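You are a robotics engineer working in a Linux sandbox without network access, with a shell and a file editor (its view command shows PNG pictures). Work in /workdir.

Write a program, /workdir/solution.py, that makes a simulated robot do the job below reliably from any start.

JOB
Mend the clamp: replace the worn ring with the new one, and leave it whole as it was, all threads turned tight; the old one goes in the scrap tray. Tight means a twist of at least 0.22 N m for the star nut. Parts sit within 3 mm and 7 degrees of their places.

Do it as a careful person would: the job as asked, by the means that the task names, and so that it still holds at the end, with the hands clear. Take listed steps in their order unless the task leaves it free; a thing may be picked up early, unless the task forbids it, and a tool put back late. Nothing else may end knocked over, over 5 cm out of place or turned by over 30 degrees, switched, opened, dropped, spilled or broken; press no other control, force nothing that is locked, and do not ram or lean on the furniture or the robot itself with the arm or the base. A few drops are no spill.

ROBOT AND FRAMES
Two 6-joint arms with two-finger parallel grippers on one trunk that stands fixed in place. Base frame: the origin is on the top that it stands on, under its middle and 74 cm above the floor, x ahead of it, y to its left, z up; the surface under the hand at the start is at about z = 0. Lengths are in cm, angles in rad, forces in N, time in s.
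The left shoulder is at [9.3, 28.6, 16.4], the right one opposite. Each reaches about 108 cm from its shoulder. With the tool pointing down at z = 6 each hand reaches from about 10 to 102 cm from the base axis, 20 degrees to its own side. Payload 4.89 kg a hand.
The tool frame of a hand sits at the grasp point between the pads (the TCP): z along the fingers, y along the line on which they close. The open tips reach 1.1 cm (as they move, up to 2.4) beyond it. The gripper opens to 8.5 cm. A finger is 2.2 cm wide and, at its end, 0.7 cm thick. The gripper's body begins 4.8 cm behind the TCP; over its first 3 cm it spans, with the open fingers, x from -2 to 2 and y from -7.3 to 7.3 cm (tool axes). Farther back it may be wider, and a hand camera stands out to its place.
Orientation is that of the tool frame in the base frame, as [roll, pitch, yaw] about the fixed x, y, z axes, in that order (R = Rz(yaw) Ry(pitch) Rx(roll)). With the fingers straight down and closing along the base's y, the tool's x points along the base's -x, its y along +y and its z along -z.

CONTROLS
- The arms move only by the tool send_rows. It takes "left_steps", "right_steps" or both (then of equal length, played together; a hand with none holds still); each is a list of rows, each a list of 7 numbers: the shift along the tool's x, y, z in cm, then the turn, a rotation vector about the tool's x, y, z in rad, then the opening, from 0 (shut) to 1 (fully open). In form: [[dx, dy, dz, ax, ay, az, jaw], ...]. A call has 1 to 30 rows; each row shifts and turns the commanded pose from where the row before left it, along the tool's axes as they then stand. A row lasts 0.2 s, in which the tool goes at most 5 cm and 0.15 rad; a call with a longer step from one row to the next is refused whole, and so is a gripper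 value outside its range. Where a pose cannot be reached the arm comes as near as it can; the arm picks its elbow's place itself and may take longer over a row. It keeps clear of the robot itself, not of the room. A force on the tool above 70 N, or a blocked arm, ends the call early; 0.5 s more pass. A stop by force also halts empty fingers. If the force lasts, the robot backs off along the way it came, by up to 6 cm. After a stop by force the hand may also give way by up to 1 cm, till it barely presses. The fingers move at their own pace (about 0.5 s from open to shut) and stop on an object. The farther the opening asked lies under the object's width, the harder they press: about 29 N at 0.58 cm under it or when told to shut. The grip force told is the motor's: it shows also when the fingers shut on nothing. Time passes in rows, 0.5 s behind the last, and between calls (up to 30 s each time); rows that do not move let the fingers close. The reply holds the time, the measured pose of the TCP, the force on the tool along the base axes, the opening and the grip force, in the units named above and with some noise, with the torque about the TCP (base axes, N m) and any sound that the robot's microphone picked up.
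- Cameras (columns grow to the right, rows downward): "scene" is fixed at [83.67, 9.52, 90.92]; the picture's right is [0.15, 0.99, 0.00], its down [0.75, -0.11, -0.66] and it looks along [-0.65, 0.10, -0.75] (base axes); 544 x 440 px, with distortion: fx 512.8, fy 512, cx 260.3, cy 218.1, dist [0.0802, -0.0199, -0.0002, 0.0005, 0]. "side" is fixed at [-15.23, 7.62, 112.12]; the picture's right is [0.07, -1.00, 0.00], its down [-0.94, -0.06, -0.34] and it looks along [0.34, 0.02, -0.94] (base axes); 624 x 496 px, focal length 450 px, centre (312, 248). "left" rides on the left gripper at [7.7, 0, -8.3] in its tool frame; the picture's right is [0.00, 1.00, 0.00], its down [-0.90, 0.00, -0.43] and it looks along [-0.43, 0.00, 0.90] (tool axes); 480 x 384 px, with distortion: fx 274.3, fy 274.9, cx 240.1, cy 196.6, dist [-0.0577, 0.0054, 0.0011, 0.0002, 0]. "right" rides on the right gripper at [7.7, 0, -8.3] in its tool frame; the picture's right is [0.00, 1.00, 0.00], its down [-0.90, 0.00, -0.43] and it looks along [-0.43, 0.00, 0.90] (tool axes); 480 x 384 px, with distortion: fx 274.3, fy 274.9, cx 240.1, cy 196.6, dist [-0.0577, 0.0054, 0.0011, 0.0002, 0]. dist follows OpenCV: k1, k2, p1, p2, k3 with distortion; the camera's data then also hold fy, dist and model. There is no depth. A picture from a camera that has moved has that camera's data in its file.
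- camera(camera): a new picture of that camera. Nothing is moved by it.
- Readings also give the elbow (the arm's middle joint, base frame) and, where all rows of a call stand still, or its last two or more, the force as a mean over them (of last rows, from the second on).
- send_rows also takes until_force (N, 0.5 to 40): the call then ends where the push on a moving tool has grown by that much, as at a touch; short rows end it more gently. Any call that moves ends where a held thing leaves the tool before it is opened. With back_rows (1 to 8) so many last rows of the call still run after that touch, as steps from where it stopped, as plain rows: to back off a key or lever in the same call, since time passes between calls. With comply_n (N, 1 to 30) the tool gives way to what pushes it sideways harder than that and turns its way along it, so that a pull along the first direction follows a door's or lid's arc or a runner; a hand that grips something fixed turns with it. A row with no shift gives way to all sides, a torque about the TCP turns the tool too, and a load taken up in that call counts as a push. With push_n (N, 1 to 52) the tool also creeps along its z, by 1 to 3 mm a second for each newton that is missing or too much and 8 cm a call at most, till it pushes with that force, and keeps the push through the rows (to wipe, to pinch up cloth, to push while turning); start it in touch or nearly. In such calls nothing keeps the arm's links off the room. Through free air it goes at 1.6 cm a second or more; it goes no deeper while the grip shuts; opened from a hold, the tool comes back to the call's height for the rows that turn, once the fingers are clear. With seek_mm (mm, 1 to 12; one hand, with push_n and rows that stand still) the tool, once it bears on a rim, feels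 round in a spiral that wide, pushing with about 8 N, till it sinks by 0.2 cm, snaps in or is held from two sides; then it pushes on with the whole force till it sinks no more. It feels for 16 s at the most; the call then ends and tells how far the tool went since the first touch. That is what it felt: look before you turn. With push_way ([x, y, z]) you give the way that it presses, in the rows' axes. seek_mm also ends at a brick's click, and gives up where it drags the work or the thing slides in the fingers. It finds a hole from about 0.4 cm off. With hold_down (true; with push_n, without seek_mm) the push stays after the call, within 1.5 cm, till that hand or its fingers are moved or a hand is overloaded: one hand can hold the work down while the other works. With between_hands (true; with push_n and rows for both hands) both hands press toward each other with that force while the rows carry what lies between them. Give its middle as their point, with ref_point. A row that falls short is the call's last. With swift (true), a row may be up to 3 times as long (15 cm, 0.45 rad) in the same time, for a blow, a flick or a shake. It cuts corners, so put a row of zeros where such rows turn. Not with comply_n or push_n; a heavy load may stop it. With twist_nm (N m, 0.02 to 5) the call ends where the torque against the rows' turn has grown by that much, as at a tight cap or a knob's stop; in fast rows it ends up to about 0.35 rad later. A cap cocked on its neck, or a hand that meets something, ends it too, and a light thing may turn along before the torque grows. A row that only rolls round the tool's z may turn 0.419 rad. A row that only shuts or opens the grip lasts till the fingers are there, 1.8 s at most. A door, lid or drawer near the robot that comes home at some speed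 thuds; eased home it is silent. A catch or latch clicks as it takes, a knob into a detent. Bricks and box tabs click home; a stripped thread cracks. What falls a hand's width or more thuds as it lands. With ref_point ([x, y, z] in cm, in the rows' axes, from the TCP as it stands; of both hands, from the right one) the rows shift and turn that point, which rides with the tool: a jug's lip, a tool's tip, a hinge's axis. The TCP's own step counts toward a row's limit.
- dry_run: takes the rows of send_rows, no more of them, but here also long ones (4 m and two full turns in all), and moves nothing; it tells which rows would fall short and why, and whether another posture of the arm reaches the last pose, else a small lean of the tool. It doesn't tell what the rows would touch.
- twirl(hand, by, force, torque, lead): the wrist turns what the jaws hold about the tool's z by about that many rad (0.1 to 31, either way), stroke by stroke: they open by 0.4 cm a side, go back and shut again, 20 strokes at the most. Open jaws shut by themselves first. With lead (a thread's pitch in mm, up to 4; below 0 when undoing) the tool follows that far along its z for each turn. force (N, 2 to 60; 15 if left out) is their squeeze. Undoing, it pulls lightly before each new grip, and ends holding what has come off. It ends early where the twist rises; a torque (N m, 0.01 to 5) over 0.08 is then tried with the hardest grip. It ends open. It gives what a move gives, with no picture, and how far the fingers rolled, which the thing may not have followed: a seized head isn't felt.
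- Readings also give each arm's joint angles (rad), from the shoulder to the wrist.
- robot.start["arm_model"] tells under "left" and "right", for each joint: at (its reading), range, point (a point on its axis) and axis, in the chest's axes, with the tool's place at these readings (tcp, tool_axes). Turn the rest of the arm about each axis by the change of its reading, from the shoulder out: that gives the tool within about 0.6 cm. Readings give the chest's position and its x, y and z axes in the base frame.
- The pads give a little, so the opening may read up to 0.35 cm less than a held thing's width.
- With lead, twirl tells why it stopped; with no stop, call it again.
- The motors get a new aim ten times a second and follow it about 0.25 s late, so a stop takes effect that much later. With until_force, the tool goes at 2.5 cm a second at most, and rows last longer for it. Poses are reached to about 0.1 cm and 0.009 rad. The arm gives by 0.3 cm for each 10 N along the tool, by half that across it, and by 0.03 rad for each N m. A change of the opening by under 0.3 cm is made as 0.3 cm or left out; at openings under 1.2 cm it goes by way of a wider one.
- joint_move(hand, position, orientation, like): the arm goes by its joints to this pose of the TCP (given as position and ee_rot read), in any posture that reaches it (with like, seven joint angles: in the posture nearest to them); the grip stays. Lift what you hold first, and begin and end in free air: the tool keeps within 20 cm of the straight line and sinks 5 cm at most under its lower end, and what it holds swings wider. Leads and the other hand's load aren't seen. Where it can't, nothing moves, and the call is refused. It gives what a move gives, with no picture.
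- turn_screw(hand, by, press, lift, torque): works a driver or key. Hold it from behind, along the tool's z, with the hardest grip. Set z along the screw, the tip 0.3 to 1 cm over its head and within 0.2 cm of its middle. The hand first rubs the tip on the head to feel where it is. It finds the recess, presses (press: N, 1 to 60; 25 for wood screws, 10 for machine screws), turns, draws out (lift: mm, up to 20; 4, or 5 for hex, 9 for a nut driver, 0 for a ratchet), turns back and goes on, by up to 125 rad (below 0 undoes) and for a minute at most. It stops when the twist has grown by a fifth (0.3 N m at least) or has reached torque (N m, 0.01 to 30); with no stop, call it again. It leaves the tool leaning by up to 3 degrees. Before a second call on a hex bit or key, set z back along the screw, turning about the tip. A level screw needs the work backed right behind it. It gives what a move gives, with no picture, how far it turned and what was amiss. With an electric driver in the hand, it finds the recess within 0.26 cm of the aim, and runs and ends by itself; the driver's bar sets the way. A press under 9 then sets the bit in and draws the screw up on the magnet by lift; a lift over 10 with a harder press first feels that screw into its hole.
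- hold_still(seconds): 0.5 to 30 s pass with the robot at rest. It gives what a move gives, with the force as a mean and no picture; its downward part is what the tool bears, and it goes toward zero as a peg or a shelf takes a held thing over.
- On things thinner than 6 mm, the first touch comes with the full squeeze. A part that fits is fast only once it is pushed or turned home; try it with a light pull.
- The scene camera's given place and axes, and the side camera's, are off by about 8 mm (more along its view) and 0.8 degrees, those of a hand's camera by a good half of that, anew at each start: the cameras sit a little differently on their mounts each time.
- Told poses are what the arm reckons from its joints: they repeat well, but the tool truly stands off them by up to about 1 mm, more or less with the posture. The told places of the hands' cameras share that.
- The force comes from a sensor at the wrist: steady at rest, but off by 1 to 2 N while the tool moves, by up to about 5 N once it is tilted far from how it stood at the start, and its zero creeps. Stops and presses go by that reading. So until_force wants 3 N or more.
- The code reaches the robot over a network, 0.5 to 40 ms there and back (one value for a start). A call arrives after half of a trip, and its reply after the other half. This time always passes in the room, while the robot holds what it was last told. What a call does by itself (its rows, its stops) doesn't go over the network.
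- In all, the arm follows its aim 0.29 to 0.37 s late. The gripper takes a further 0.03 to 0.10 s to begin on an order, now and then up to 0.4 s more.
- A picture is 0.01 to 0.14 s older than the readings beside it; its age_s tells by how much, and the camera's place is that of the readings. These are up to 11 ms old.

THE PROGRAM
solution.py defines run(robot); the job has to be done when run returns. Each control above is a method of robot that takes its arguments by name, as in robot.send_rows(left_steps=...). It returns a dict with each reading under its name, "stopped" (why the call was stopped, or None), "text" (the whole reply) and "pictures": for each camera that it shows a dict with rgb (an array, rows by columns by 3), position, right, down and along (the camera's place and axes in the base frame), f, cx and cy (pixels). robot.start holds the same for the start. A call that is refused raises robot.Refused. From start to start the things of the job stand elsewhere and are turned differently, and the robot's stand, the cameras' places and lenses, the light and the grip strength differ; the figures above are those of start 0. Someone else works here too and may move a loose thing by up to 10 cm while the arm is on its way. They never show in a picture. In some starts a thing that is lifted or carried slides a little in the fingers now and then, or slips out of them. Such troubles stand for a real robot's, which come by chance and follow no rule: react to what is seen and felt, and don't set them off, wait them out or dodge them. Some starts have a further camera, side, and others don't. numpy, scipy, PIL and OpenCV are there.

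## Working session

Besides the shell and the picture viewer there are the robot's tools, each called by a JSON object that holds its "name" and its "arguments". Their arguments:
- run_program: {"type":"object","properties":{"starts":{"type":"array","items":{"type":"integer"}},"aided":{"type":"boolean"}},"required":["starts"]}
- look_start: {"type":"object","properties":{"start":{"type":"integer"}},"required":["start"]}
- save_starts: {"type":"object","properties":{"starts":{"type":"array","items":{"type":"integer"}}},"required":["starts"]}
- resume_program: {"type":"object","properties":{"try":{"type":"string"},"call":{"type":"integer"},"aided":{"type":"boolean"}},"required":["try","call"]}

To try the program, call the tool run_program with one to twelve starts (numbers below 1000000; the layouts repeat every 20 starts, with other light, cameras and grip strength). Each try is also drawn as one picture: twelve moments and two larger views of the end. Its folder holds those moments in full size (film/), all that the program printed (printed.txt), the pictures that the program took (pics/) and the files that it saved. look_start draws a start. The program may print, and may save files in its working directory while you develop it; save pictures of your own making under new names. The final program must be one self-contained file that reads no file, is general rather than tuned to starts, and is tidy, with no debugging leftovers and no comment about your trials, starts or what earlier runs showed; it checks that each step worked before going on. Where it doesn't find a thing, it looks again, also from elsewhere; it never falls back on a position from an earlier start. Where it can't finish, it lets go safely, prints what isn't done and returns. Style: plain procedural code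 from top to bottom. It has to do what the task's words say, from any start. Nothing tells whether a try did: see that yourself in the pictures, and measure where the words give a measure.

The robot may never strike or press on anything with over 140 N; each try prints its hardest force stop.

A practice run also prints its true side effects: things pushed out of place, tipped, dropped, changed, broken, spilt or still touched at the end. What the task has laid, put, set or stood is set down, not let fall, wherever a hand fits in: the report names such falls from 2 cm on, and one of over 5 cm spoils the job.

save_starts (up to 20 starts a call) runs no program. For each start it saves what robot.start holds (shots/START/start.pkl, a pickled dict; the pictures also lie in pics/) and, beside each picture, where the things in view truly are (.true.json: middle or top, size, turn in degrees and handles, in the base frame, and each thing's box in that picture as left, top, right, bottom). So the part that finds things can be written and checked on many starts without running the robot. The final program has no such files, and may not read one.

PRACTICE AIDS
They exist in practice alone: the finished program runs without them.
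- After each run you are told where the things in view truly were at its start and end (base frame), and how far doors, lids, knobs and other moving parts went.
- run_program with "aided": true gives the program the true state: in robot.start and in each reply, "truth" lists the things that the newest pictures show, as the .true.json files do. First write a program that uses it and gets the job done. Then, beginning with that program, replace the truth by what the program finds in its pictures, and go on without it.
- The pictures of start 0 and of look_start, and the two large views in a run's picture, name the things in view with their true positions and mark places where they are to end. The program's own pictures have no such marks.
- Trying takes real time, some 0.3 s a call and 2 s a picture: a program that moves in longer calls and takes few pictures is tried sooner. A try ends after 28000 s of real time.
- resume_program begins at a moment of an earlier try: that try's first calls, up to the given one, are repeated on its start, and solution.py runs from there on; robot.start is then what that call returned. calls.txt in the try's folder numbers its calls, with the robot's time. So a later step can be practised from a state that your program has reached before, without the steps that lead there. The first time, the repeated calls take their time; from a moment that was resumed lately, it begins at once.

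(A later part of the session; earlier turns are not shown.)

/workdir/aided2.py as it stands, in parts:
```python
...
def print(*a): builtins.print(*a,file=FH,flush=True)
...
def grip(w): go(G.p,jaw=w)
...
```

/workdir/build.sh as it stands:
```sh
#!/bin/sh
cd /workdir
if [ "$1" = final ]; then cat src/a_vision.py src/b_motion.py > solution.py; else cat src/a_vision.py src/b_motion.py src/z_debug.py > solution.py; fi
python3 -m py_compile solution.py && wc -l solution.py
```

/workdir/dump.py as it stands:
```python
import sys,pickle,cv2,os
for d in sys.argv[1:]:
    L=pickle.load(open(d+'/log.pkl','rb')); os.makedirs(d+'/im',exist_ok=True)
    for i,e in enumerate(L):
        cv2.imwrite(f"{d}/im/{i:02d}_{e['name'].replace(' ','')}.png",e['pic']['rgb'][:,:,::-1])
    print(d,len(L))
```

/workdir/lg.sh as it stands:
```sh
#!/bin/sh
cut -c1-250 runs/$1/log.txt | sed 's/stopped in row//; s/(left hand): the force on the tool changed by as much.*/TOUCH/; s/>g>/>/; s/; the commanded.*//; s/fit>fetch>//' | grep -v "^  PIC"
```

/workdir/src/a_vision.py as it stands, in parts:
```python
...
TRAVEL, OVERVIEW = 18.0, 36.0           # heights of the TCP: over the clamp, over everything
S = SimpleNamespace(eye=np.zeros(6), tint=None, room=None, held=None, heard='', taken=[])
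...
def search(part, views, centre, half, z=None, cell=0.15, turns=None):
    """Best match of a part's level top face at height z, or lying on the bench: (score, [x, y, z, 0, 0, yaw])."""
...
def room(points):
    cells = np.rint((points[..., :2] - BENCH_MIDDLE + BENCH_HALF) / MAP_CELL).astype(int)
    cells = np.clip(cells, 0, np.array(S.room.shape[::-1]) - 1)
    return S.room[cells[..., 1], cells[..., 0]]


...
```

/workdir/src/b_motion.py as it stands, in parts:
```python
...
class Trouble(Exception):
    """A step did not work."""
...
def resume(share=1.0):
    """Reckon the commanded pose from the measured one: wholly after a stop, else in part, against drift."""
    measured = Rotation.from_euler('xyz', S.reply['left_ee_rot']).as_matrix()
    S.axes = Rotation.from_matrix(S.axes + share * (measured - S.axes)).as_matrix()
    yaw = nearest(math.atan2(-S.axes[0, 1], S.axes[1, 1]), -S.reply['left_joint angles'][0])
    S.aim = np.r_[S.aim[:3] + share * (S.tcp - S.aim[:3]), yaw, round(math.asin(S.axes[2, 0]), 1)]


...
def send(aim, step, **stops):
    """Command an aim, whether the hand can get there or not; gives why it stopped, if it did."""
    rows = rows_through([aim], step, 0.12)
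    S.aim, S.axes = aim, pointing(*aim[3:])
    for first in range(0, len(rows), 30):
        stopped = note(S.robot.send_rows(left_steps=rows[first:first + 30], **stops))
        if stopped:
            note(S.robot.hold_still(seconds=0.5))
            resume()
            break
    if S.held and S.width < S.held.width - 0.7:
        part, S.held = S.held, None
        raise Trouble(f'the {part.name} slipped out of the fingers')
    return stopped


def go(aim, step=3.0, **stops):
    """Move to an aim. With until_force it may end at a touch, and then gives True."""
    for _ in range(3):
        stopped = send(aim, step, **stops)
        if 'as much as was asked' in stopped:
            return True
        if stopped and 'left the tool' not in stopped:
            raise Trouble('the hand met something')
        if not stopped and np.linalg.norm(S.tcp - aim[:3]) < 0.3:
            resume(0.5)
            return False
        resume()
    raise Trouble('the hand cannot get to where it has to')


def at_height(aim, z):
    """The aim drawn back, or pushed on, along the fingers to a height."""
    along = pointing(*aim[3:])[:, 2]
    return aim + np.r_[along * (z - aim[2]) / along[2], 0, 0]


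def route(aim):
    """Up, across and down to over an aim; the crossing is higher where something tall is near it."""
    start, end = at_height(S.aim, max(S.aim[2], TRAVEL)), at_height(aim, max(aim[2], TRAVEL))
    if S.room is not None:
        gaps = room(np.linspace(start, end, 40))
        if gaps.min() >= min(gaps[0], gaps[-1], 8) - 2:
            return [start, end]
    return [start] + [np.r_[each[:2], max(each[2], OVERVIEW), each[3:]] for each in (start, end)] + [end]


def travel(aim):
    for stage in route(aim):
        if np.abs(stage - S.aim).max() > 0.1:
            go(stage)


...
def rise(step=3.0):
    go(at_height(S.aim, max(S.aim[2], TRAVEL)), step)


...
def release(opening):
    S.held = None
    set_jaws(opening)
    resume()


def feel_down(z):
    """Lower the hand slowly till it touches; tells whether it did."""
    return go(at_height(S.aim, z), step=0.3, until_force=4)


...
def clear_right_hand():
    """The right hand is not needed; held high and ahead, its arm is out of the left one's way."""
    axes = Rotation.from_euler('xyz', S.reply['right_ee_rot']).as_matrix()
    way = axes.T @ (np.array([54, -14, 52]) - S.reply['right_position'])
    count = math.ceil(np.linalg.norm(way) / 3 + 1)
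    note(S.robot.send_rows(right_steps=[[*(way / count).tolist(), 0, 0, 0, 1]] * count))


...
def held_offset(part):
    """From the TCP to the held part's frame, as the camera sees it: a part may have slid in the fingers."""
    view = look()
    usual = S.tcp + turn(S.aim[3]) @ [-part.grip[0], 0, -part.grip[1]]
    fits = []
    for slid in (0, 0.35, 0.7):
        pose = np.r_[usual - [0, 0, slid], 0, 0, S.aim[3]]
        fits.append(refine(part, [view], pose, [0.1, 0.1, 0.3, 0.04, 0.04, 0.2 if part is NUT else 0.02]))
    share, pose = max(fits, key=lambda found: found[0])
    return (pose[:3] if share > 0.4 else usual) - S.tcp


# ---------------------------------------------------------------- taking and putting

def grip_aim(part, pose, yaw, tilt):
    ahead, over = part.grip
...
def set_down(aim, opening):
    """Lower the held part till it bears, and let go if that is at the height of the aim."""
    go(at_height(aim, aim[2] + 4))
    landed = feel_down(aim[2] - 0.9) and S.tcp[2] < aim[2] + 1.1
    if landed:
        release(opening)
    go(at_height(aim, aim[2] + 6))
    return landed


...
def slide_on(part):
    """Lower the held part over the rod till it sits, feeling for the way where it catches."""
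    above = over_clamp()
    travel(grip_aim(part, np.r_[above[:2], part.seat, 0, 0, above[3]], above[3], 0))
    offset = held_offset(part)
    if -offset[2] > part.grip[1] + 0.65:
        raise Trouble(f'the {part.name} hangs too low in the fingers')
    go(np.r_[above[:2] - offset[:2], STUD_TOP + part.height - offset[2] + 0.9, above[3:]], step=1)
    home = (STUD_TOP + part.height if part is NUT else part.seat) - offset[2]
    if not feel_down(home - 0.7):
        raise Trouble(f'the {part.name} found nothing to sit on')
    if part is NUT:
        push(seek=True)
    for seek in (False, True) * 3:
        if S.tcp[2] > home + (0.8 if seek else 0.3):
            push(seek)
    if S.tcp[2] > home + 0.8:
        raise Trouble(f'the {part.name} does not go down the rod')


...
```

```bash
cd /workdir && python3 - <<'E'
s=open('src/b_motion.py').read()
s=s.replace("np.array([54, -14, 52])","np.array([12, -18, 63])")
s=s.replace("held high and ahead, its arm is out of the left one's way","drawn up and in, its arm is out of the left one's way")
old=s[s.index("def at_height"):s.index("def route")]
s=s.replace(old,'''def at_height(aim, z):
    return np.r_[aim[:2], z, aim[3:]]


''')
s=s.replace("def go(aim, step=3.0, **stops):","def go(aim, step=3.0, slack=0.3, **stops):")
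s=s.replace('''np.linalg.norm(S.tcp - aim[:3]) < 0.3:
            resume(0.5)
            return False
''','''np.linalg.norm(S.tcp - aim[:3]) < 0.3:
            resume(0.5)
            return False
''')
s=s.replace('''        resume()
    raise Trouble('the hand cannot get to where it has to')
''','''        resume()
    if np.linalg.norm(S.tcp - aim[:3]) > slack:
        raise Trouble('the hand cannot get to where it has to')
    return False
''')
s=s.replace('''        if np.abs(stage - S.aim).max() > 0.1:
            go(stage)
''','''        if np.abs(stage - S.aim).max() > 0.1:
            go(stage, slack=max(1.5, stage[2] - TRAVEL - 12))
''')
s=s.replace("go(at_height(S.aim, max(S.aim[2], TRAVEL)), step)","go(at_height(S.aim, max(S.aim[2], TRAVEL)), step, slack=2)")
s=s.replace('''    landed = feel_down(aim[2] - 0.9) and S.tcp[2] < aim[2] + 1.1
    if landed:
        release(opening)
''','''    landed = feel_down(aim[2] - 0.9)
    if landed and S.tcp[2] > aim[2] + 0.9:
        landed = S.tcp[2] - slid_down(S.held, held_offset(S.held)) < aim[2] + 0.7
    if landed:
        release(opening)
''')
s=s.replace("for slid in (0, 0.35, 0.7):","for slid in np.arange(0, 2, 0.35):")
s=s.replace("    if -offset[2] > part.grip[1] + 0.65:","    if slid_down(part, offset) > 0.65:")
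s=s.replace('''

# ---------------------------------------------------------------- taking and putting''','''

def slid_down(part, offset):
    return -offset[2] - part.grip[1]


# ---------------------------------------------------------------- taking and putting''')
s=s.replace("go(stage, slack=max(1.5, stage[2] - TRAVEL - 12))","go(stage, slack=2)")
open('src/b_motion.py','w').write(s)
E
./build.sh; ./lg.sh 018_start50 | grep -B4 -A14 "left the tool" | grep -v "refine\|search" | cut -c1-200
cat > ev.py <<'E'
import sys,re,glob,numpy as np
for d in sys.argv[1:]:
    prev=None; out=[]
    for l in open(d+'/log.txt'):
        m=re.search(r'^(\S+) ([\d.]+) (\[[^\]]*\]).* w ([\d.]+) IN \[([^\]]*)\] tilt (\d+)',l)
        if 'left the tool' in l: out.append('   OUT '+l[:170].strip())
        if m:
            v=np.r_[np.array(m[5].split(),float),float(m[6])]
            if prev is not None and 'left the' not in l and (np.abs(v-prev)>[.3,.3,.3,3]).any(): out.append(f'   slide {m[1][-36:]} t{m[2]} z{eval(m[3])[2]} w{m[4]} {np.round(v-prev,2)}')
            prev=v
        elif 'set_jaws' in l or 'twirl' in l: prev=None
        if 'push' in l and 'stopped' not in l and False: out.append(l)
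    t=open(d+'/log.txt').read()
    print(d,'pushes',t.count('>push')//2,'sounds',re.findall(r'heard: (\w+)',t)); print('\n'.join(out)) if out else 0
E
python3 ev.py runs/01[78]_*
```

```text
973 solution.py
  = seen_lying clamp arm [34.5  22.84  1.8  -0.    0.    4.71] true [ 34.4   22.96   1.8  -90.     0.  ] cpu 0.4
pick_up>approach 391.7 [34.45, 20.33, 2.63] F [0.2, 0.7, 0.1] w 5.04  | 
pick_up>shut_on>set_jaws 393.1 [34.45, 20.34, 2.62] F [-0.4, -0.2, -0.6] w 2.59  | 
pick_up>rise 394.6 [34.52, 20.33, 10.7] F [-0.4, 0.4, -0.5] w 0.0 IN [-0.6  -0.43  9.2 ] tilt 0 |  5 (left hand): the held thing left the tool
pick_up>rise 395.6 [34.52, 20.33, 10.7] F [-0.2, 0.4, -0.6] w 0.0 IN [-0.61 -0.43  9.2 ] tilt 0 | 
free_the_hand 397.1 [34.52, 20.33, 10.7] F [-0.2, 0.4, -0.4] w 0.0  | 
free_the_hand>set_jaws 398.6 [34.52, 20.33, 10.7] F [-0.2, 0.4, -0.4] w 3.99  | 
free_the_hand>rise 400.8 [34.51, 20.31, 17.99] F [0.2, 0.7, -1.2] w 3.99  | 
fetch>locate>seen_on_clamp>travel 402.4 [22.41, 12.9, 17.95] F [0.8, 0.2, -0.3] w 3.99  | 
  = seen_on_clamp clamp arm None true [  34.72   23.21    1.8  -100.      0.  ] cpu 0.7
locate>hunt>look_round>travel 405.6 [30.07, 26.98, 36.0] F [0.6, -0.5, -0.9] w 3.99  | 
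locate>hunt>look_round>travel 407.9 [15.94, 10.0, 35.93] F [1.1, 0.3, -0.6] w 3.99  | 
locate>hunt>look_round>travel 410.0 [26.0, -7.99, 35.92] F [-0.2, 0.7, -0.5] w 3.99  | 
  = hunt clamp arm [34.6  23.    1.8   0.    0.    4.56] true [  34.72   23.21    1.8  -100.      0.  ] cpu 1.1
  = best_aim clamp arm [34.21 20.53  2.55 -1.73  0.  ] true [  34.72   23.21    1.8  -100.      0.  ] cpu 0.0
pick_up>approach>travel 414.1 [34.2, 20.6, 17.9] F [0.0, -0.5, 0.0] w 3.99  | 
pick_up>approach>set_jaws 415.5 [34.21, 20.59, 17.89] F [0.2, -0.3, -0.1] w 5.0  | 
runs/017_start40 pushes 0 sounds ['pop', 'snap']
   OUT fit>snap_guard 396.6 [22.52, 7.97, 11.53] F [0.9, -0.3, 0.2] w 2.81  | stopped in row 3 (left hand): the held thing left the tool; the commanded pose is now the measured
runs/017_start44 pushes 0 sounds ['pop', 'thud', 'snap']
   OUT fit>fetch>pick_up>rise 375.8 [29.55, 16.06, 18.01] F [-0.6, -0.1, 0.1] w 0.0 IN [ 3.05  3.36 17.01] tilt 0 | heard: thud / stopped in row 8 (left hand): the held thing le
runs/017_start52 pushes 0 sounds ['pop', 'snap']
   OUT fit>fetch>pick_up>rise 371.8 [39.64, 11.9, 12.02] F [0.0, 0.0, -0.5] w 0.0 IN [ 0.09 -3.68 11.01] tilt 0 | stopped in row 6 (left hand): the held thing left the tool; the
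runs/018_start41 pushes 1 sounds ['pop', 'snap']
runs/018_start42 pushes 0 sounds []
   slide take_off>park>set_down>feel_down t236.4 z4.39 w3.6 [ 0.   -0.03  1.37 -1.  ]
runs/018_start43 pushes 2 sounds ['pop', 'snap']
   OUT fit>snap_guard 394.4 [27.58, 12.95, 12.1] F [0.2, 0.0, -0.3] w 2.76  | stopped in row 4 (left hand): the held thing left the tool; the commanded pose is now the measured
runs/018_start45 pushes 0 sounds ['pop']
runs/018_start46 pushes 1 sounds ['pop', 'snap']
   OUT fit>snap_guard 417.6 [27.6, 12.9, 12.14] F [0.2, 1.0, -0.1] w 2.79  | stopped in row 4 (left hand): the held thing left the tool; the commanded pose is now the measured o
runs/018_start47 pushes 1 sounds ['pop', 'snap']
runs/018_start48 pushes 1 sounds ['pop', 'snap']
runs/018_start49 pushes 1 sounds ['pop', 'snap']
runs/018_start50 pushes 1 sounds ['pop', 'snap']
   OUT fit>fetch>pick_up>rise 394.6 [34.52, 20.33, 10.7] F [-0.4, 0.4, -0.5] w 0.0 IN [-0.6  -0.43  9.2 ] tilt 0 | stopped in row 5 (left hand): the held thing left the tool; th
runs/018_start51 pushes 4 sounds ['pop', 'snap']
runs/018_start53 pushes 0 sounds ['pop']
runs/018_start54 pushes 2 sounds ['pop', 'snap']
```

{"name": "run_program", "arguments": {"starts": [42,45,53,55,56,57,58,59,60,61,62,63], "aided": true}}

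```text
start 42: the program ran to its end; ended at 653 s after 188 calls; force stops 0; side effects: none; picture: runs/022_start42/film.png
truly, at the start (base frame, cm): new ring middle [34.4, 29.4, 0.7], turned 90.0 degrees; clamp arm middle [27.5, -0.6, 11.9], turned -90.0 degrees; chip guard middle [27.5, 3.0, 8.0], turned -90.0 degrees; star nut middle [27.5, 3.0, 13.4], turned -90.0 degrees; swing scrap top [26.5, -21.0, 0.4], turned -90.0 degrees; leaflet middle [56.1, 16.0, 13.3], turned -97.0 degrees; scrap tray middle [26.5, -21.0, 1.5], turned -90.0 degrees
truly, at the end (base frame, cm): new ring middle [27.5, 3.0, 7.7], turned 90.0 degrees; clamp arm middle [27.5, -0.5, 11.9], turned -90.0 degrees; chip guard middle [27.5, 3.0, 8.0], turned -89.0 degrees; star nut middle [27.5, 3.0, 13.4], turned 79.0 degrees; worn ring middle [26.5, -20.9, 1.1], turned -90.0 degrees; swing scrap top [26.5, -21.0, 0.4], turned -90.0 degrees; leaflet middle [56.1, 16.0, 13.3], turned -97.0 degrees; scrap tray middle [26.5, -21.0, 1.5], turned -90.0 degrees
The clamp is mended.

start 45: the program ran to its end; ended at 339 s after 268 calls; force stops 0; side effects: none; picture: runs/022_start45/film.png
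truly, at the start (base frame, cm): new ring middle [1.3, 10.0, 0.7], turned 144.0 degrees; clamp arm middle [17.5, -0.6, 11.9], turned -90.0 degrees; chip guard middle [17.5, 3.0, 8.0], turned -90.0 degrees; star nut middle [17.5, 3.0, 13.4], turned -90.0 degrees; swing scrap top [16.5, -21.0, 0.4], turned -90.0 degrees; leaflet middle [49.3, 4.0, 13.3], turned -95.0 degrees; leaflet middle [80.1, 2.0, 13.3], turned 90.0 degrees
truly, at the end (base frame, cm): new ring middle [1.3, 10.0, 0.7], turned 144.0 degrees; clamp arm middle [29.5, -10.6, 1.5], turned -90.0 degrees; chip guard middle [19.5, 16.0, 1.0], turned -91.0 degrees; star nut middle [30.6, 2.9, 1.2], turned 90.0 degrees; worn ring middle [16.5, -20.7, 1.1], turned -90.0 degrees; swing scrap top [16.5, -21.0, 0.4], turned -90.0 degrees; scrap tray middle [16.5, -21.0, 1.5], turned -90.0 degrees
Trying again: the new ring is out of reach
Trying again: the new ring is out of reach
Trying again: the new ring is out of reach
Trying again: the new ring is out of reach
Trying again: the new ring is out of reach
Stopped: the new ring is out of reach. Not done: fit the new ring, press the chip guard on, fit the clamp arm, screw the star nut tight.

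start 53: the program ran to its end; ended at 666 s after 219 calls; force stops 0; side effects: none; picture: runs/022_start53/film.png
truly, at the start (base frame, cm): new ring middle [26.1, 31.7, 0.7], turned 56.0 degrees; clamp arm middle [22.5, 4.4, 11.9], turned -90.0 degrees; chip guard middle [22.5, 8.0, 8.0], turned -90.0 degrees; star nut middle [22.5, 8.0, 13.4], turned -90.0 degrees; swing scrap top [21.5, -16.0, 0.4], turned -90.0 degrees; leaflet middle [47.7, 10.7, 13.3], turned -78.0 degrees; leaflet middle [85.1, 7.0, 13.3], turned 90.0 degrees
truly, at the end (base frame, cm): new ring middle [22.5, 8.0, 7.7], turned 55.0 degrees; clamp arm middle [22.5, 4.5, 11.9], turned -90.0 degrees; chip guard middle [22.5, 8.0, 8.0], turned -90.0 degrees; star nut middle [22.5, 8.0, 13.4], turned 90.0 degrees; worn ring middle [21.5, -15.9, 1.1], turned -90.0 degrees; swing scrap top [21.5, -16.0, 0.4], turned -90.0 degrees; leaflet middle [47.7, 10.7, 13.3], turned -78.0 degrees; scrap tray middle [21.5, -16.0, 1.5], turned -90.0 degrees
The clamp is mended.

start 55: the program ran to its end; ended at 724 s after 464 calls; force stops 0; side effects: none; picture: runs/022_start55/film.png
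truly, at the start (base frame, cm): new ring middle [6.8, 6.9, 0.7], turned 162.0 degrees; clamp arm middle [22.5, 9.4, 11.9], turned -90.0 degrees; chip guard middle [22.5, 13.0, 8.0], turned -90.0 degrees; star nut middle [22.5, 13.0, 13.4], turned -90.0 degrees; leaflet middle [50.1, 5.7, 13.3], turned -96.0 degrees
truly, at the end (base frame, cm): new ring middle [22.4, 13.0, 7.7], turned -153.0 degrees; clamp arm middle [34.5, 10.4, 1.5], turned -90.0 degrees; chip guard middle [3.2, 12.7, 1.0], turned -97.0 degrees; star nut middle [31.6, 24.0, 1.2], turned 91.0 degrees; worn ring middle [21.5, -10.9, 1.1], turned -90.0 degrees; swing scrap top [21.5, -11.0, 0.4], turned -90.0 degrees
Trying again: the chip guard slipped out of the fingers
Trying again: the hand did not get to the chip guard
Trying again: the hand did not get to the chip guard
Trying again: the hand did not get to the chip guard
Trying again: the hand did not get to the chip guard
Stopped: the hand did not get to the chip guard. Not done: press the chip guard on, fit the clamp arm, screw the star nut tight.

start 56: the program ran to its end; ended at 636 s after 223 calls; force stops 0; side effects: none; picture: runs/022_start56/film.png
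truly, at the start (base frame, cm): new ring middle [13.2, 20.2, 0.7], turned 5.0 degrees; clamp arm middle [27.5, -0.6, 11.9], turned -90.0 degrees; chip guard middle [27.5, 3.0, 8.0], turned -90.0 degrees; star nut middle [27.5, 3.0, 13.4], turned -90.0 degrees; swing scrap top [26.5, -21.0, 0.4], turned -90.0 degrees; leaflet middle [59.6, -5.9, 13.3], turned -79.0 degrees
truly, at the end (base frame, cm): new ring middle [27.5, 3.0, 7.7], turned 5.0 degrees; clamp arm middle [27.5, -0.6, 11.9], turned -91.0 degrees; chip guard middle [27.5, 3.0, 8.0], turned -87.0 degrees; star nut middle [27.5, 3.0, 13.4], turned 83.0 degrees; worn ring middle [26.5, -20.9, 1.1], turned -90.0 degrees; swing scrap top [26.5, -21.0, 0.4], turned -90.0 degrees; scrap tray middle [26.5, -21.0, 1.5], turned -90.0 degrees; leaflet middle [59.6, -5.9, 13.3], turned -79.0 degrees
The clamp is mended.

start 57: the program ran to its end; ended at 664 s after 213 calls; force stops 0; side effects: none; picture: runs/022_start57/film.png
truly, at the start (base frame, cm): new ring middle [9.9, 3.3, 0.7], turned -12.0 degrees; clamp arm middle [27.5, -5.6, 11.9], turned -90.0 degrees; chip guard middle [27.5, -2.0, 8.0], turned -90.0 degrees; star nut middle [27.5, -2.0, 13.4], turned -90.0 degrees; swing scrap top [26.5, -26.0, 0.4], turned -90.0 degrees; leaflet middle [51.8, 7.2, 13.3], turned -73.0 degrees; leaflet middle [90.1, -3.0, 13.3], turned 90.0 degrees
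truly, at the end (base frame, cm): new ring middle [27.5, -2.1, 7.7], turned 56.0 degrees; clamp arm middle [27.5, -5.6, 11.9], turned -90.0 degrees; chip guard middle [27.5, -2.0, 8.0], turned -64.0 degrees; star nut middle [27.5, -2.0, 13.4], turned 85.0 degrees; worn ring middle [26.5, -25.8, 1.1], turned -97.0 degrees; swing scrap top [26.5, -26.0, 0.4], turned -90.0 degrees; leaflet middle [51.8, 7.2, 13.3], turned -73.0 degrees; scrap tray middle [26.5, -26.0, 1.5], turned -90.0 degrees
Trying again: the chip guard slipped out of the fingers
The clamp is mended.

start 58: the program ran to its end; ended at 668 s after 226 calls; force stops 0; side effects: none; picture: runs/022_start58/film.png
truly, at the start (base frame, cm): new ring middle [13.3, 22.4, 0.7], turned 54.0 degrees; clamp arm middle [22.5, 4.4, 11.9], turned -90.0 degrees; chip guard middle [22.5, 8.0, 8.0], turned -90.0 degrees; star nut middle [22.5, 8.0, 13.4], turned -90.0 degrees; swing scrap top [21.5, -16.0, 0.4], turned -90.0 degrees; leaflet middle [47.1, -4.8, 13.3], turned -88.0 degrees
truly, at the end (base frame, cm): new ring middle [22.5, 8.0, 7.7], turned 157.0 degrees; clamp arm middle [22.5, 4.4, 11.9], turned -90.0 degrees; chip guard middle [22.5, 8.0, 8.0], turned -88.0 degrees; star nut middle [22.5, 8.0, 13.4], turned 150.0 degrees; worn ring middle [21.5, -15.9, 1.1], turned -89.0 degrees; swing scrap top [21.5, -16.0, 0.4], turned -90.0 degrees; leaflet middle [47.1, -4.8, 13.3], turned -88.0 degrees; scrap tray middle [21.5, -16.0, 1.5], turned -90.0 degrees
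The clamp is mended.

start 59: the program ran to its end; ended at 619 s after 188 calls; force stops 0; side effects: none; picture: runs/022_start59/film.png
truly, at the start (base frame, cm): new ring middle [15.7, 3.5, 0.7], turned -5.0 degrees; clamp arm middle [27.5, 4.4, 11.9], turned -90.0 degrees; chip guard middle [27.5, 8.0, 8.0], turned -90.0 degrees; star nut middle [27.5, 8.0, 13.4], turned -90.0 degrees; swing scrap top [26.5, -16.0, 0.4], turned -90.0 degrees; leaflet middle [57.7, 4.0, 13.3], turned -102.0 degrees
truly, at the end (base frame, cm): new ring middle [27.5, 8.0, 7.7], turned -49.0 degrees; clamp arm middle [27.5, 4.4, 11.9], turned -90.0 degrees; chip guard middle [27.5, 8.0, 8.0], turned -90.0 degrees; star nut middle [27.5, 8.0, 13.4], turned 93.0 degrees; worn ring middle [26.5, -15.8, 1.1], turned -90.0 degrees; swing scrap top [26.5, -16.0, 0.4], turned -90.0 degrees; leaflet middle [57.7, 4.0, 13.3], turned -102.0 degrees; scrap tray middle [26.5, -16.0, 1.5], turned -90.0 degrees
The clamp is mended.

start 60: the program ran to its end; ended at 702 s after 391 calls; force stops 0; side effects: none; picture: runs/022_start60/film.png
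truly, at the start (base frame, cm): new ring middle [3.7, 14.0, 0.7], turned -11.0 degrees; clamp arm middle [22.5, 4.4, 11.9], turned -90.0 degrees; chip guard middle [22.5, 8.0, 8.0], turned -90.0 degrees; star nut middle [22.5, 8.0, 13.4], turned -90.0 degrees; swing scrap top [21.5, -16.0, 0.4], turned -90.0 degrees; leaflet middle [47.1, 13.9, 13.3], turned -85.0 degrees; leaflet middle [85.1, 7.0, 13.3], turned 90.0 degrees
truly, at the end (base frame, cm): new ring middle [22.5, 8.1, 7.7], turned -57.0 degrees; clamp arm middle [33.5, -10.6, 1.5], turned -90.0 degrees; chip guard middle [22.5, 8.0, 8.0], turned -70.0 degrees; star nut middle [26.5, 21.0, 1.2], turned 91.0 degrees; worn ring middle [21.5, -15.8, 1.1], turned -90.0 degrees; swing scrap top [21.5, -16.0, 0.4], turned -90.0 degrees; scrap tray middle [21.5, -16.0, 1.5], turned -90.0 degrees; leaflet middle [47.1, 13.9, 13.3], turned -85.0 degrees
Trying again: the clamp arm cannot be taken upright
Trying again: the clamp arm cannot be taken upright
Trying again: the clamp arm cannot be taken upright
Trying again: the clamp arm cannot be taken upright
Trying again: the clamp arm cannot be taken upright
Stopped: the clamp arm cannot be taken upright. Not done: fit the clamp arm, screw the star nut tight.

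start 61: the program ran to its end; ended at 621 s after 189 calls; force stops 0; side effects: none; picture: runs/022_start61/film.png
truly, at the start (base frame, cm): new ring middle [16.9, -0.5, 0.7], turned 6.0 degrees; clamp arm middle [27.5, -5.6, 11.9], turned -90.0 degrees; chip guard middle [27.5, -2.0, 8.0], turned -90.0 degrees; star nut middle [27.5, -2.0, 13.4], turned -90.0 degrees; swing scrap top [26.5, -26.0, 0.4], turned -90.0 degrees; leaflet middle [52.0, -1.4, 13.3], turned -86.0 degrees
truly, at the end (base frame, cm): clamp arm middle [27.5, -5.6, 11.9], turned -90.0 degrees; chip guard middle [27.5, -2.0, 8.0], turned -87.0 degrees; star nut middle [27.5, -2.0, 13.4], turned 89.0 degrees; worn ring middle [26.5, -25.9, 1.1], turned -90.0 degrees; swing scrap top [26.5, -26.0, 0.4], turned -90.0 degrees; leaflet middle [52.0, -1.4, 13.3], turned -86.0 degrees; scrap tray middle [26.5, -26.0, 1.5], turned -90.0 degrees
The clamp is mended.

start 62: the program ran to its end; ended at 627 s after 191 calls; force stops 0; side effects: none; picture: runs/022_start62/film.png
truly, at the start (base frame, cm): new ring middle [34.4, 29.4, 0.7], turned 90.0 degrees; clamp arm middle [27.5, -0.6, 11.9], turned -90.0 degrees; chip guard middle [27.5, 3.0, 8.0], turned -90.0 degrees; star nut middle [27.5, 3.0, 13.4], turned -90.0 degrees; swing scrap top [26.5, -21.0, 0.4], turned -90.0 degrees; leaflet middle [56.1, 16.0, 13.3], turned -97.0 degrees; scrap tray middle [26.5, -21.0, 1.5], turned -90.0 degrees
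truly, at the end (base frame, cm): new ring middle [27.6, 3.0, 7.7], turned 90.0 degrees; clamp arm middle [27.5, -0.6, 11.9], turned -90.0 degrees; chip guard middle [27.5, 3.0, 8.0], turned -90.0 degrees; star nut middle [27.5, 3.0, 13.4], turned 88.0 degrees; worn ring middle [26.5, -20.9, 1.1], turned -90.0 degrees; swing scrap top [26.5, -21.0, 0.4], turned -90.0 degrees; leaflet middle [56.1, 16.0, 13.3], turned -97.0 degrees; scrap tray middle [26.5, -21.0, 1.5], turned -90.0 degrees
The clamp is mended.

start 63: the program ran to its end; ended at 637 s after 192 calls; force stops 0; side effects: none; picture: runs/022_start63/film.png
truly, at the start (base frame, cm): new ring middle [13.7, 5.3, 0.7], turned 59.0 degrees; clamp arm middle [27.5, 9.4, 11.9], turned -90.0 degrees; chip guard middle [27.5, 13.0, 8.0], turned -90.0 degrees; star nut middle [27.5, 13.0, 13.4], turned -90.0 degrees; swing scrap top [26.5, -11.0, 0.4], turned -90.0 degrees; leaflet middle [60.7, 14.9, 13.3], turned -101.0 degrees; scrap tray middle [26.5, -11.0, 1.5], turned -90.0 degrees
truly, at the end (base frame, cm): new ring middle [27.5, 13.0, 7.7], turned 37.0 degrees; clamp arm middle [27.5, 9.4, 11.9], turned -90.0 degrees; chip guard middle [27.5, 13.0, 8.0], turned -114.0 degrees; star nut middle [27.5, 13.0, 13.4], turned 91.0 degrees; worn ring middle [26.5, -10.9, 1.1], turned -90.0 degrees; swing scrap top [26.5, -11.0, 0.4], turned -90.0 degrees; scrap tray middle [26.5, -11.0, 1.5], turned -90.0 degrees; leaflet middle [60.7, 14.9, 13.3], turned -101.0 degrees
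The clamp is mended.
```

```bash
cd /workdir; python3 ev.py runs/022_* | grep -v snap_guard; echo == 45; ./lg.sh 022_start45 | sed -n '/seen_lying worn/,$p' | grep -m26 "dry" | cut -c28-130; echo == 55; ./lg.sh 022_start55 | grep -A42 -m1 "left the tool" | grep -v "travel\|set_jaws" | cut -c1-170; echo == 60; ./lg.sh 022_start60 | grep "best_aim clamp\|free_spot clamp" | head -4 | cut -c1-200
```

```text
runs/022_start42 pushes 1 sounds ['pop', 'snap']
runs/022_start45 pushes 0 sounds ['pop']
runs/022_start53 pushes 1 sounds ['pop', 'snap']
runs/022_start55 pushes 0 sounds ['pop', 'thud']
runs/022_start56 pushes 1 sounds ['pop', 'snap']
   slide take_off>lift_off>rise t276.4 z18.04 w5.24 [0.   0.03 0.89 0.  ]
runs/022_start57 pushes 1 sounds ['pop', 'snap']
   OUT fit>fetch>pick_up>rise 366.0 [17.53, 9.91, 10.55] F [0.1, 0.0, -0.8] w 0.0 IN [-0.   -0.04  9.55] tilt 0 | stopped in row 5 (left hand): the held thing left the tool; the
runs/022_start58 pushes 2 sounds ['pop', 'snap']
runs/022_start59 pushes 1 sounds ['pop', 'snap']
runs/022_start60 pushes 0 sounds ['pop', 'snap']
   slide etch>pick_up>park>set_down>feel_down t445.3 z3.57 w2.59 [-0.09 -0.05  0.22  4.  ]
   slide etch>pick_up>park>set_down>feel_down t550.2 z3.2 w2.59 [-0.08  0.02  0.23  4.  ]
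runs/022_start61 pushes 1 sounds ['pop', 'snap']
runs/022_start62 pushes 2 sounds ['pop', 'snap']
runs/022_start63 pushes 2 sounds ['pop', 'snap']
== 45
short: row 3, 4, 5, 6, 7, 8, 9, 10 (row 3: the arm would meet the other arm; short by 3.7 cm and 0.0 ra
short: row 3, 4, 5, 6, 7, 8, 9, 10 (row 3: the arm would meet the other arm; short by 3.7 cm and 0.0 ra
short: row 3, 4, 5, 6, 7, 8, 9, 10 (row 3: the arm would meet the other arm; short by 3.7 cm and 0.0 ra
short: row 3, 4, 5, 6, 7, 8, 9, 10 (row 3: the arm would meet the other arm; short by 3.7 cm and 0.0 ra
short: row 3, 4, 5, 6, 7, 8, 9, 10 (row 3: the arm would meet the other arm; short by 3.7 cm and 0.0 ra
short: row 3, 4, 5, 6, 7, 8, 9, 10 (row 3: the arm would meet the other arm; short by 3.7 cm and 0.0 ra
short: row 3, 4, 5, 6, 7, 8, 9, 10 (row 3: the arm would meet the other arm; short by 3.7 cm and 0.0 ra
short: row 3, 4, 5, 6, 7, 8, 9, 10 (row 3: the arm would meet the other arm; short by 3.7 cm and 0.0 ra
short: row 3, 4, 5, 6, 7, 8, 9, 10 (row 3: the arm would meet the other arm; short by 3.7 cm and 0.0 ra
short: row 3, 4, 5, 6, 7, 8, 9, 10 (row 3: the arm would meet the other arm; short by 3.7 cm and 0.0 ra
short: row 3, 4, 5, 6, 7, 8, 9, 10 (row 3: the arm would meet the other arm; short by 3.7 cm and 0.0 ra
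short: row 3, 4, 5, 6, 7, 8, 9, 10 (row 3: the arm would meet the other arm; short by 3.7 cm and 0.0 ra
short: row 3, 4, 5, 6, 7, 8, 9, 10 (row 3: the arm would meet the other arm; short by 3.7 cm and 0.0 ra
short: row 3, 4, 5, 6, 7, 8, 9, 10 (row 3: the arm would meet the other arm; short by 3.7 cm and 0.0 ra
short: row 3, 4, 5, 6, 7, 8, 9, 10, 11 (row 3: the arm would meet the other arm; short by 3.7 cm and 0.
short: row 3, 4, 5, 6, 7, 8, 9, 10 (row 3: the arm would meet the other arm; short by 3.7 cm and 0.0 ra
short: row 3, 4, 5, 6, 7, 8, 9, 10 (row 3: the arm would meet the other arm; short by 3.7 cm and 0.0 ra
short: row 3, 4, 5, 6, 7, 8, 9, 10 (row 3: the arm would meet the other arm; short by 3.7 cm and 0.0 ra
short: row 3, 4, 5, 6, 7, 8, 9, 10 (row 3: the arm would meet the other arm; short by 3.7 cm and 0.0 ra
short: row 3, 4, 5, 6, 7, 8, 9, 10 (row 3: the arm would meet the other arm; short by 3.7 cm and 0.0 ra
short: row 3, 4, 5, 6, 7, 8, 9, 10 (row 3: the arm would meet the other arm; short by 3.7 cm and 0.0 ra
short: row 3, 4, 5, 6, 7, 8, 9, 10 (row 3: the arm would meet the other arm; short by 3.7 cm and 0.0 ra
short: row 3, 4, 5, 6, 7, 8, 9, 10 (row 3: the arm would meet the other arm; short by 3.7 cm and 0.0 ra
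short: row 3, 4, 5, 6, 7, 8, 9, 10 (row 3: the arm would meet the other arm; short by 3.7 cm and 0.0 ra
short: row 3, 4, 5, 6, 7, 8, 9, 10 (row 3: the arm would meet the other arm; short by 3.7 cm and 0.0 ra
short: row 3, 4, 5, 6, 7, 8, 10 (row 3: the arm would meet the other arm; short by 3.7 cm and 0.0 rad; 
== 55
== 60
  = free_spot clamp arm (array([11.5 , -2.04,  1.8 ,  0.  ,  0.  , -1.58]), array([11.48, -4.54,  2.55, -1.58,  0.  ])) true [ 22.5    8.06  17.2  -90.     1.  ] cpu 0.1
  = best_aim clamp arm [11.47 -4.52  2.55 -1.58  0.  ] true [ 11.5   -1.94   1.8  -90.     0.  ] cpu 0.0
  = best_aim clamp arm [  5.02 -11.3    2.62  -1.83   0.3 ] true [   5.92   -8.46    1.8  -105.      0.  ] cpu 0.0
  = free_spot clamp arm (array([11.5 , -0.04,  1.8 ,  0.  ,  0.  , -1.58]), array([11.48, -3.04,  2.62, -1.58,  0.3 ])) true [   5.92   -8.46   17.2  -105.      0.  ] cpu 0.1
```

```bash
cd /workdir && python3 - <<'E'
import cv2,glob,numpy as np
fs=sorted(glob.glob('runs/022_*/room.png'))+sorted(glob.glob('runs/018_*/room.png'))
ims=[]
for f in fs:
    im=cv2.imread(f); cv2.putText(im,f[5:16],(4,14),0,0.45,(0,255,255),1); ims.append(im)
cv2.imwrite('v/a.png',np.vstack([np.hstack(ims[i:i+8]) for i in range(0,24,8)]))
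E
```

```text
(no output)
```

View /workdir/v/a.png

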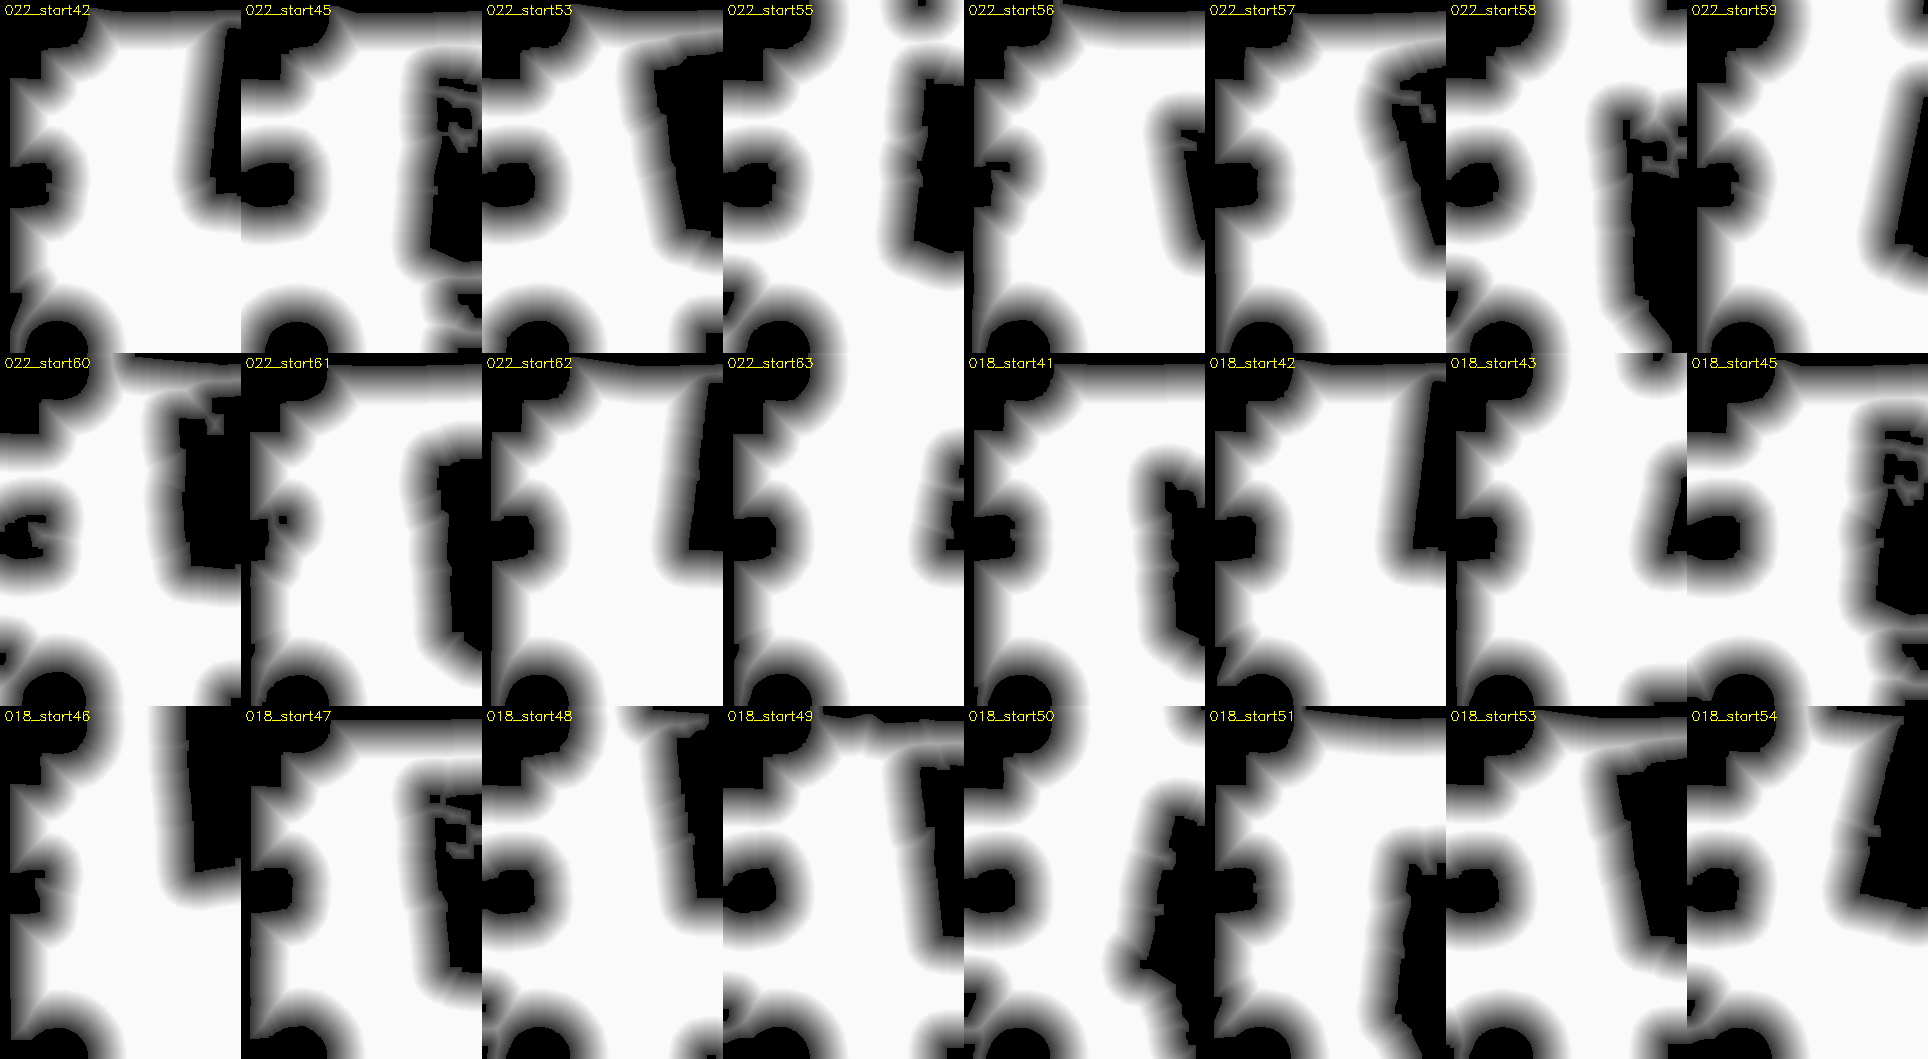

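```bash
cd /workdir && grep -A48 -m1 "thud" runs/022_start55/log.txt | grep -v "travel\|set_jaws\|refine\|dry" | sed 's/fit>fetch>//' | cut -c1-190; grep -B5 -m1 "thud" runs/022_start55/log.txt | cut -c1-190; python3 dump.py runs/022_start55; ls runs/022_start55/im | sed -n '22,36p'
```

```text
pick_up>rise 357.8 [-0.48, 13.01, 18.0] F [-0.8, 0.2, -0.1] w 4.36 IN [ 0.06 -0.36 15.7 ] tilt 34 | heard: thud
free_the_hand 359.3 [-0.48, 13.01, 17.99] F [-0.9, 0.1, 0.0] w 0.0  | 
free_the_hand>rise 361.7 [-0.39, 12.94, 17.99] F [-0.7, -0.3, -0.5] w 4.0  | 
  PIC 23 locate>g>seen_on_clamp>look
  = seen_on_clamp chip guard None true [  3.2   12.7    1.95 -97.   180.  ] cpu 0.1
  PIC 24 locate>g>hunt>look_round>look
  PIC 25 locate>g>hunt>look_round>look
  PIC 26 locate>g>hunt>look_round>look
    search chip guard 0.62 [ 3.4 12.8  1.9  0.   0.   0. ]
  = hunt chip guard [ 3.4 12.8  1.9  0.   0.   0. ] true [  3.2   12.7    1.95 -97.   180.  ] cpu 0.2
  = best_aim chip guard [ 3.4  12.8   2.4  -1.57  0.  ] true [  3.2   12.7    1.95 -97.   180.  ] cpu 0.0
  PIC 27 pick_up>approach>g>seen_lying>look
    search chip guard 0.71 [ 3.1 13.1  1.9  0.   0.   0. ]
  = seen_lying chip guard [ 3.17 13.11  1.9  -0.    0.   -0.06] true [  3.2   12.7    1.95 -97.   180.  ] cpu 0.1
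pick_up>approach 377.0 [3.14, 13.1, 7.4] F [-1.1, 0.1, 0.1] w 7.28  | 
  PIC 28 pick_up>approach>g>seen_lying>look
    search chip guard 0.60 [ 3.17 13.71  1.9   0.    0.    0.  ]
  = seen_lying chip guard [ 3.16 13.67  1.9   0.    0.    0.01] true [  3.2   12.7    1.95 -97.   180.  ] cpu 0.0
pick_up>approach 379.6 [3.17, 13.62, 2.44] F [-0.4, 0.4, -0.1] w 7.28  | 
  PIC 29 pick_up>approach>g>seen_lying>look
    search chip guard 0.57 [ 3.01 12.77  1.9   0.    0.    0.  ]
  = seen_lying chip guard [ 3.15 12.71  1.9  -0.   -0.    0.  ] true [  3.2   12.7    1.95 -97.   180.  ] cpu 0.1
pick_up>approach>rise 381.6 [3.2, 13.62, 18.0] F [-0.7, -0.7, 0.1] w 7.28  | 
  = best_aim chip guard [ 3.15 12.71  2.4  -1.57  0.  ] true [  3.2   12.7    1.95 -97.   180.  ] cpu 0.0
  PIC 30 pick_up>approach>g>seen_lying>look
    search chip guard 0.72 [ 3.15 12.86  1.9   0.    0.    0.  ]
  = seen_lying chip guard [ 3.12 13.05  1.9  -0.    0.    0.01] true [  3.2   12.7    1.95 -97.   180.  ] cpu 0.0
pick_up>approach 383.9 [3.14, 12.98, 7.42] F [0.0, 0.0, 0.8] w 7.28  | 
  PIC 31 pick_up>approach>g>seen_lying>look
    search chip guard 0.63 [ 3.27 13.65  1.9   0.    0.    0.  ]
  = seen_lying chip guard [ 3.25 13.63  1.9  -0.    0.   -0.  ] true [  3.2   12.7    1.95 -97.   180.  ] cpu 0.1
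pick_up>approach 386.6 [3.21, 13.64, 2.4] F [-0.9, -0.5, 0.3] w 7.28  | 
  PIC 32 pick_up>approach>g>seen_lying>look
    search chip guard 0.55 [ 3.1  12.88  1.9   0.    0.    0.  ]
    search chip guard 0.50 [ 3.05 12.83  1.9   0.    0.    0.  ]
    search chip guard 0.78 [-0.47 13.05  1.9   0.    0.    0.  ]
    refine 0.62 [-0.5  12.94  1.9 ] [-0.   -0.    0.09]
  = seen_lying chip guard [-0.5  12.94  1.9  -0.   -0.    0.  ] true [ -0.5   13.     1.95 -90.     0.  ] cpu 0.1
fit>fetch>pick_up>approach 354.1 [-0.48, 12.93, 2.39] F [-0.1, -0.4, -0.2] w 7.28  | 
fit>fetch>pick_up>shut_on>set_jaws 355.6 [-0.47, 12.94, 2.41] F [-0.4, 0.0, -0.3] w 5.24  | 
fit>fetch>pick_up>rise 357.8 [-0.48, 13.01, 18.0] F [-0.8, 0.2, -0.1] w 4.36 IN [ 0.06 -0.36 15.7 ] tilt 34 | heard: thud
runs/022_start55 153
110_fetch_pick_up_approach_g_hunt_look_round_look.png
111_fit_fetch_pick_up_approach_g_seen_lying_look.png
112_fit_fetch_pick_up_approach_g_seen_lying_look.png
113_fit_fetch_pick_up_approach_g_seen_lying_look.png
114_fit_fetch_pick_up_approach_g_seen_lying_look.png
115_fit_fetch_pick_up_approach_g_seen_lying_look.png
116_fit_fetch_pick_up_approach_g_seen_lying_look.png
117_fetch_pick_up_approach_g_hunt_look_round_look.png
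118_fetch_pick_up_approach_g_hunt_look_round_look.png
119_fetch_pick_up_approach_g_hunt_look_round_look.png
11_take_off_park_g_seen_lying_look.png
120_fit_fetch_pick_up_approach_g_seen_lying_look.png
121_fit_fetch_pick_up_approach_g_seen_lying_look.png
122_fit_fetch_pick_up_approach_g_seen_lying_look.png
123_fetch_pick_up_approach_g_hunt_look_round_look.png
```

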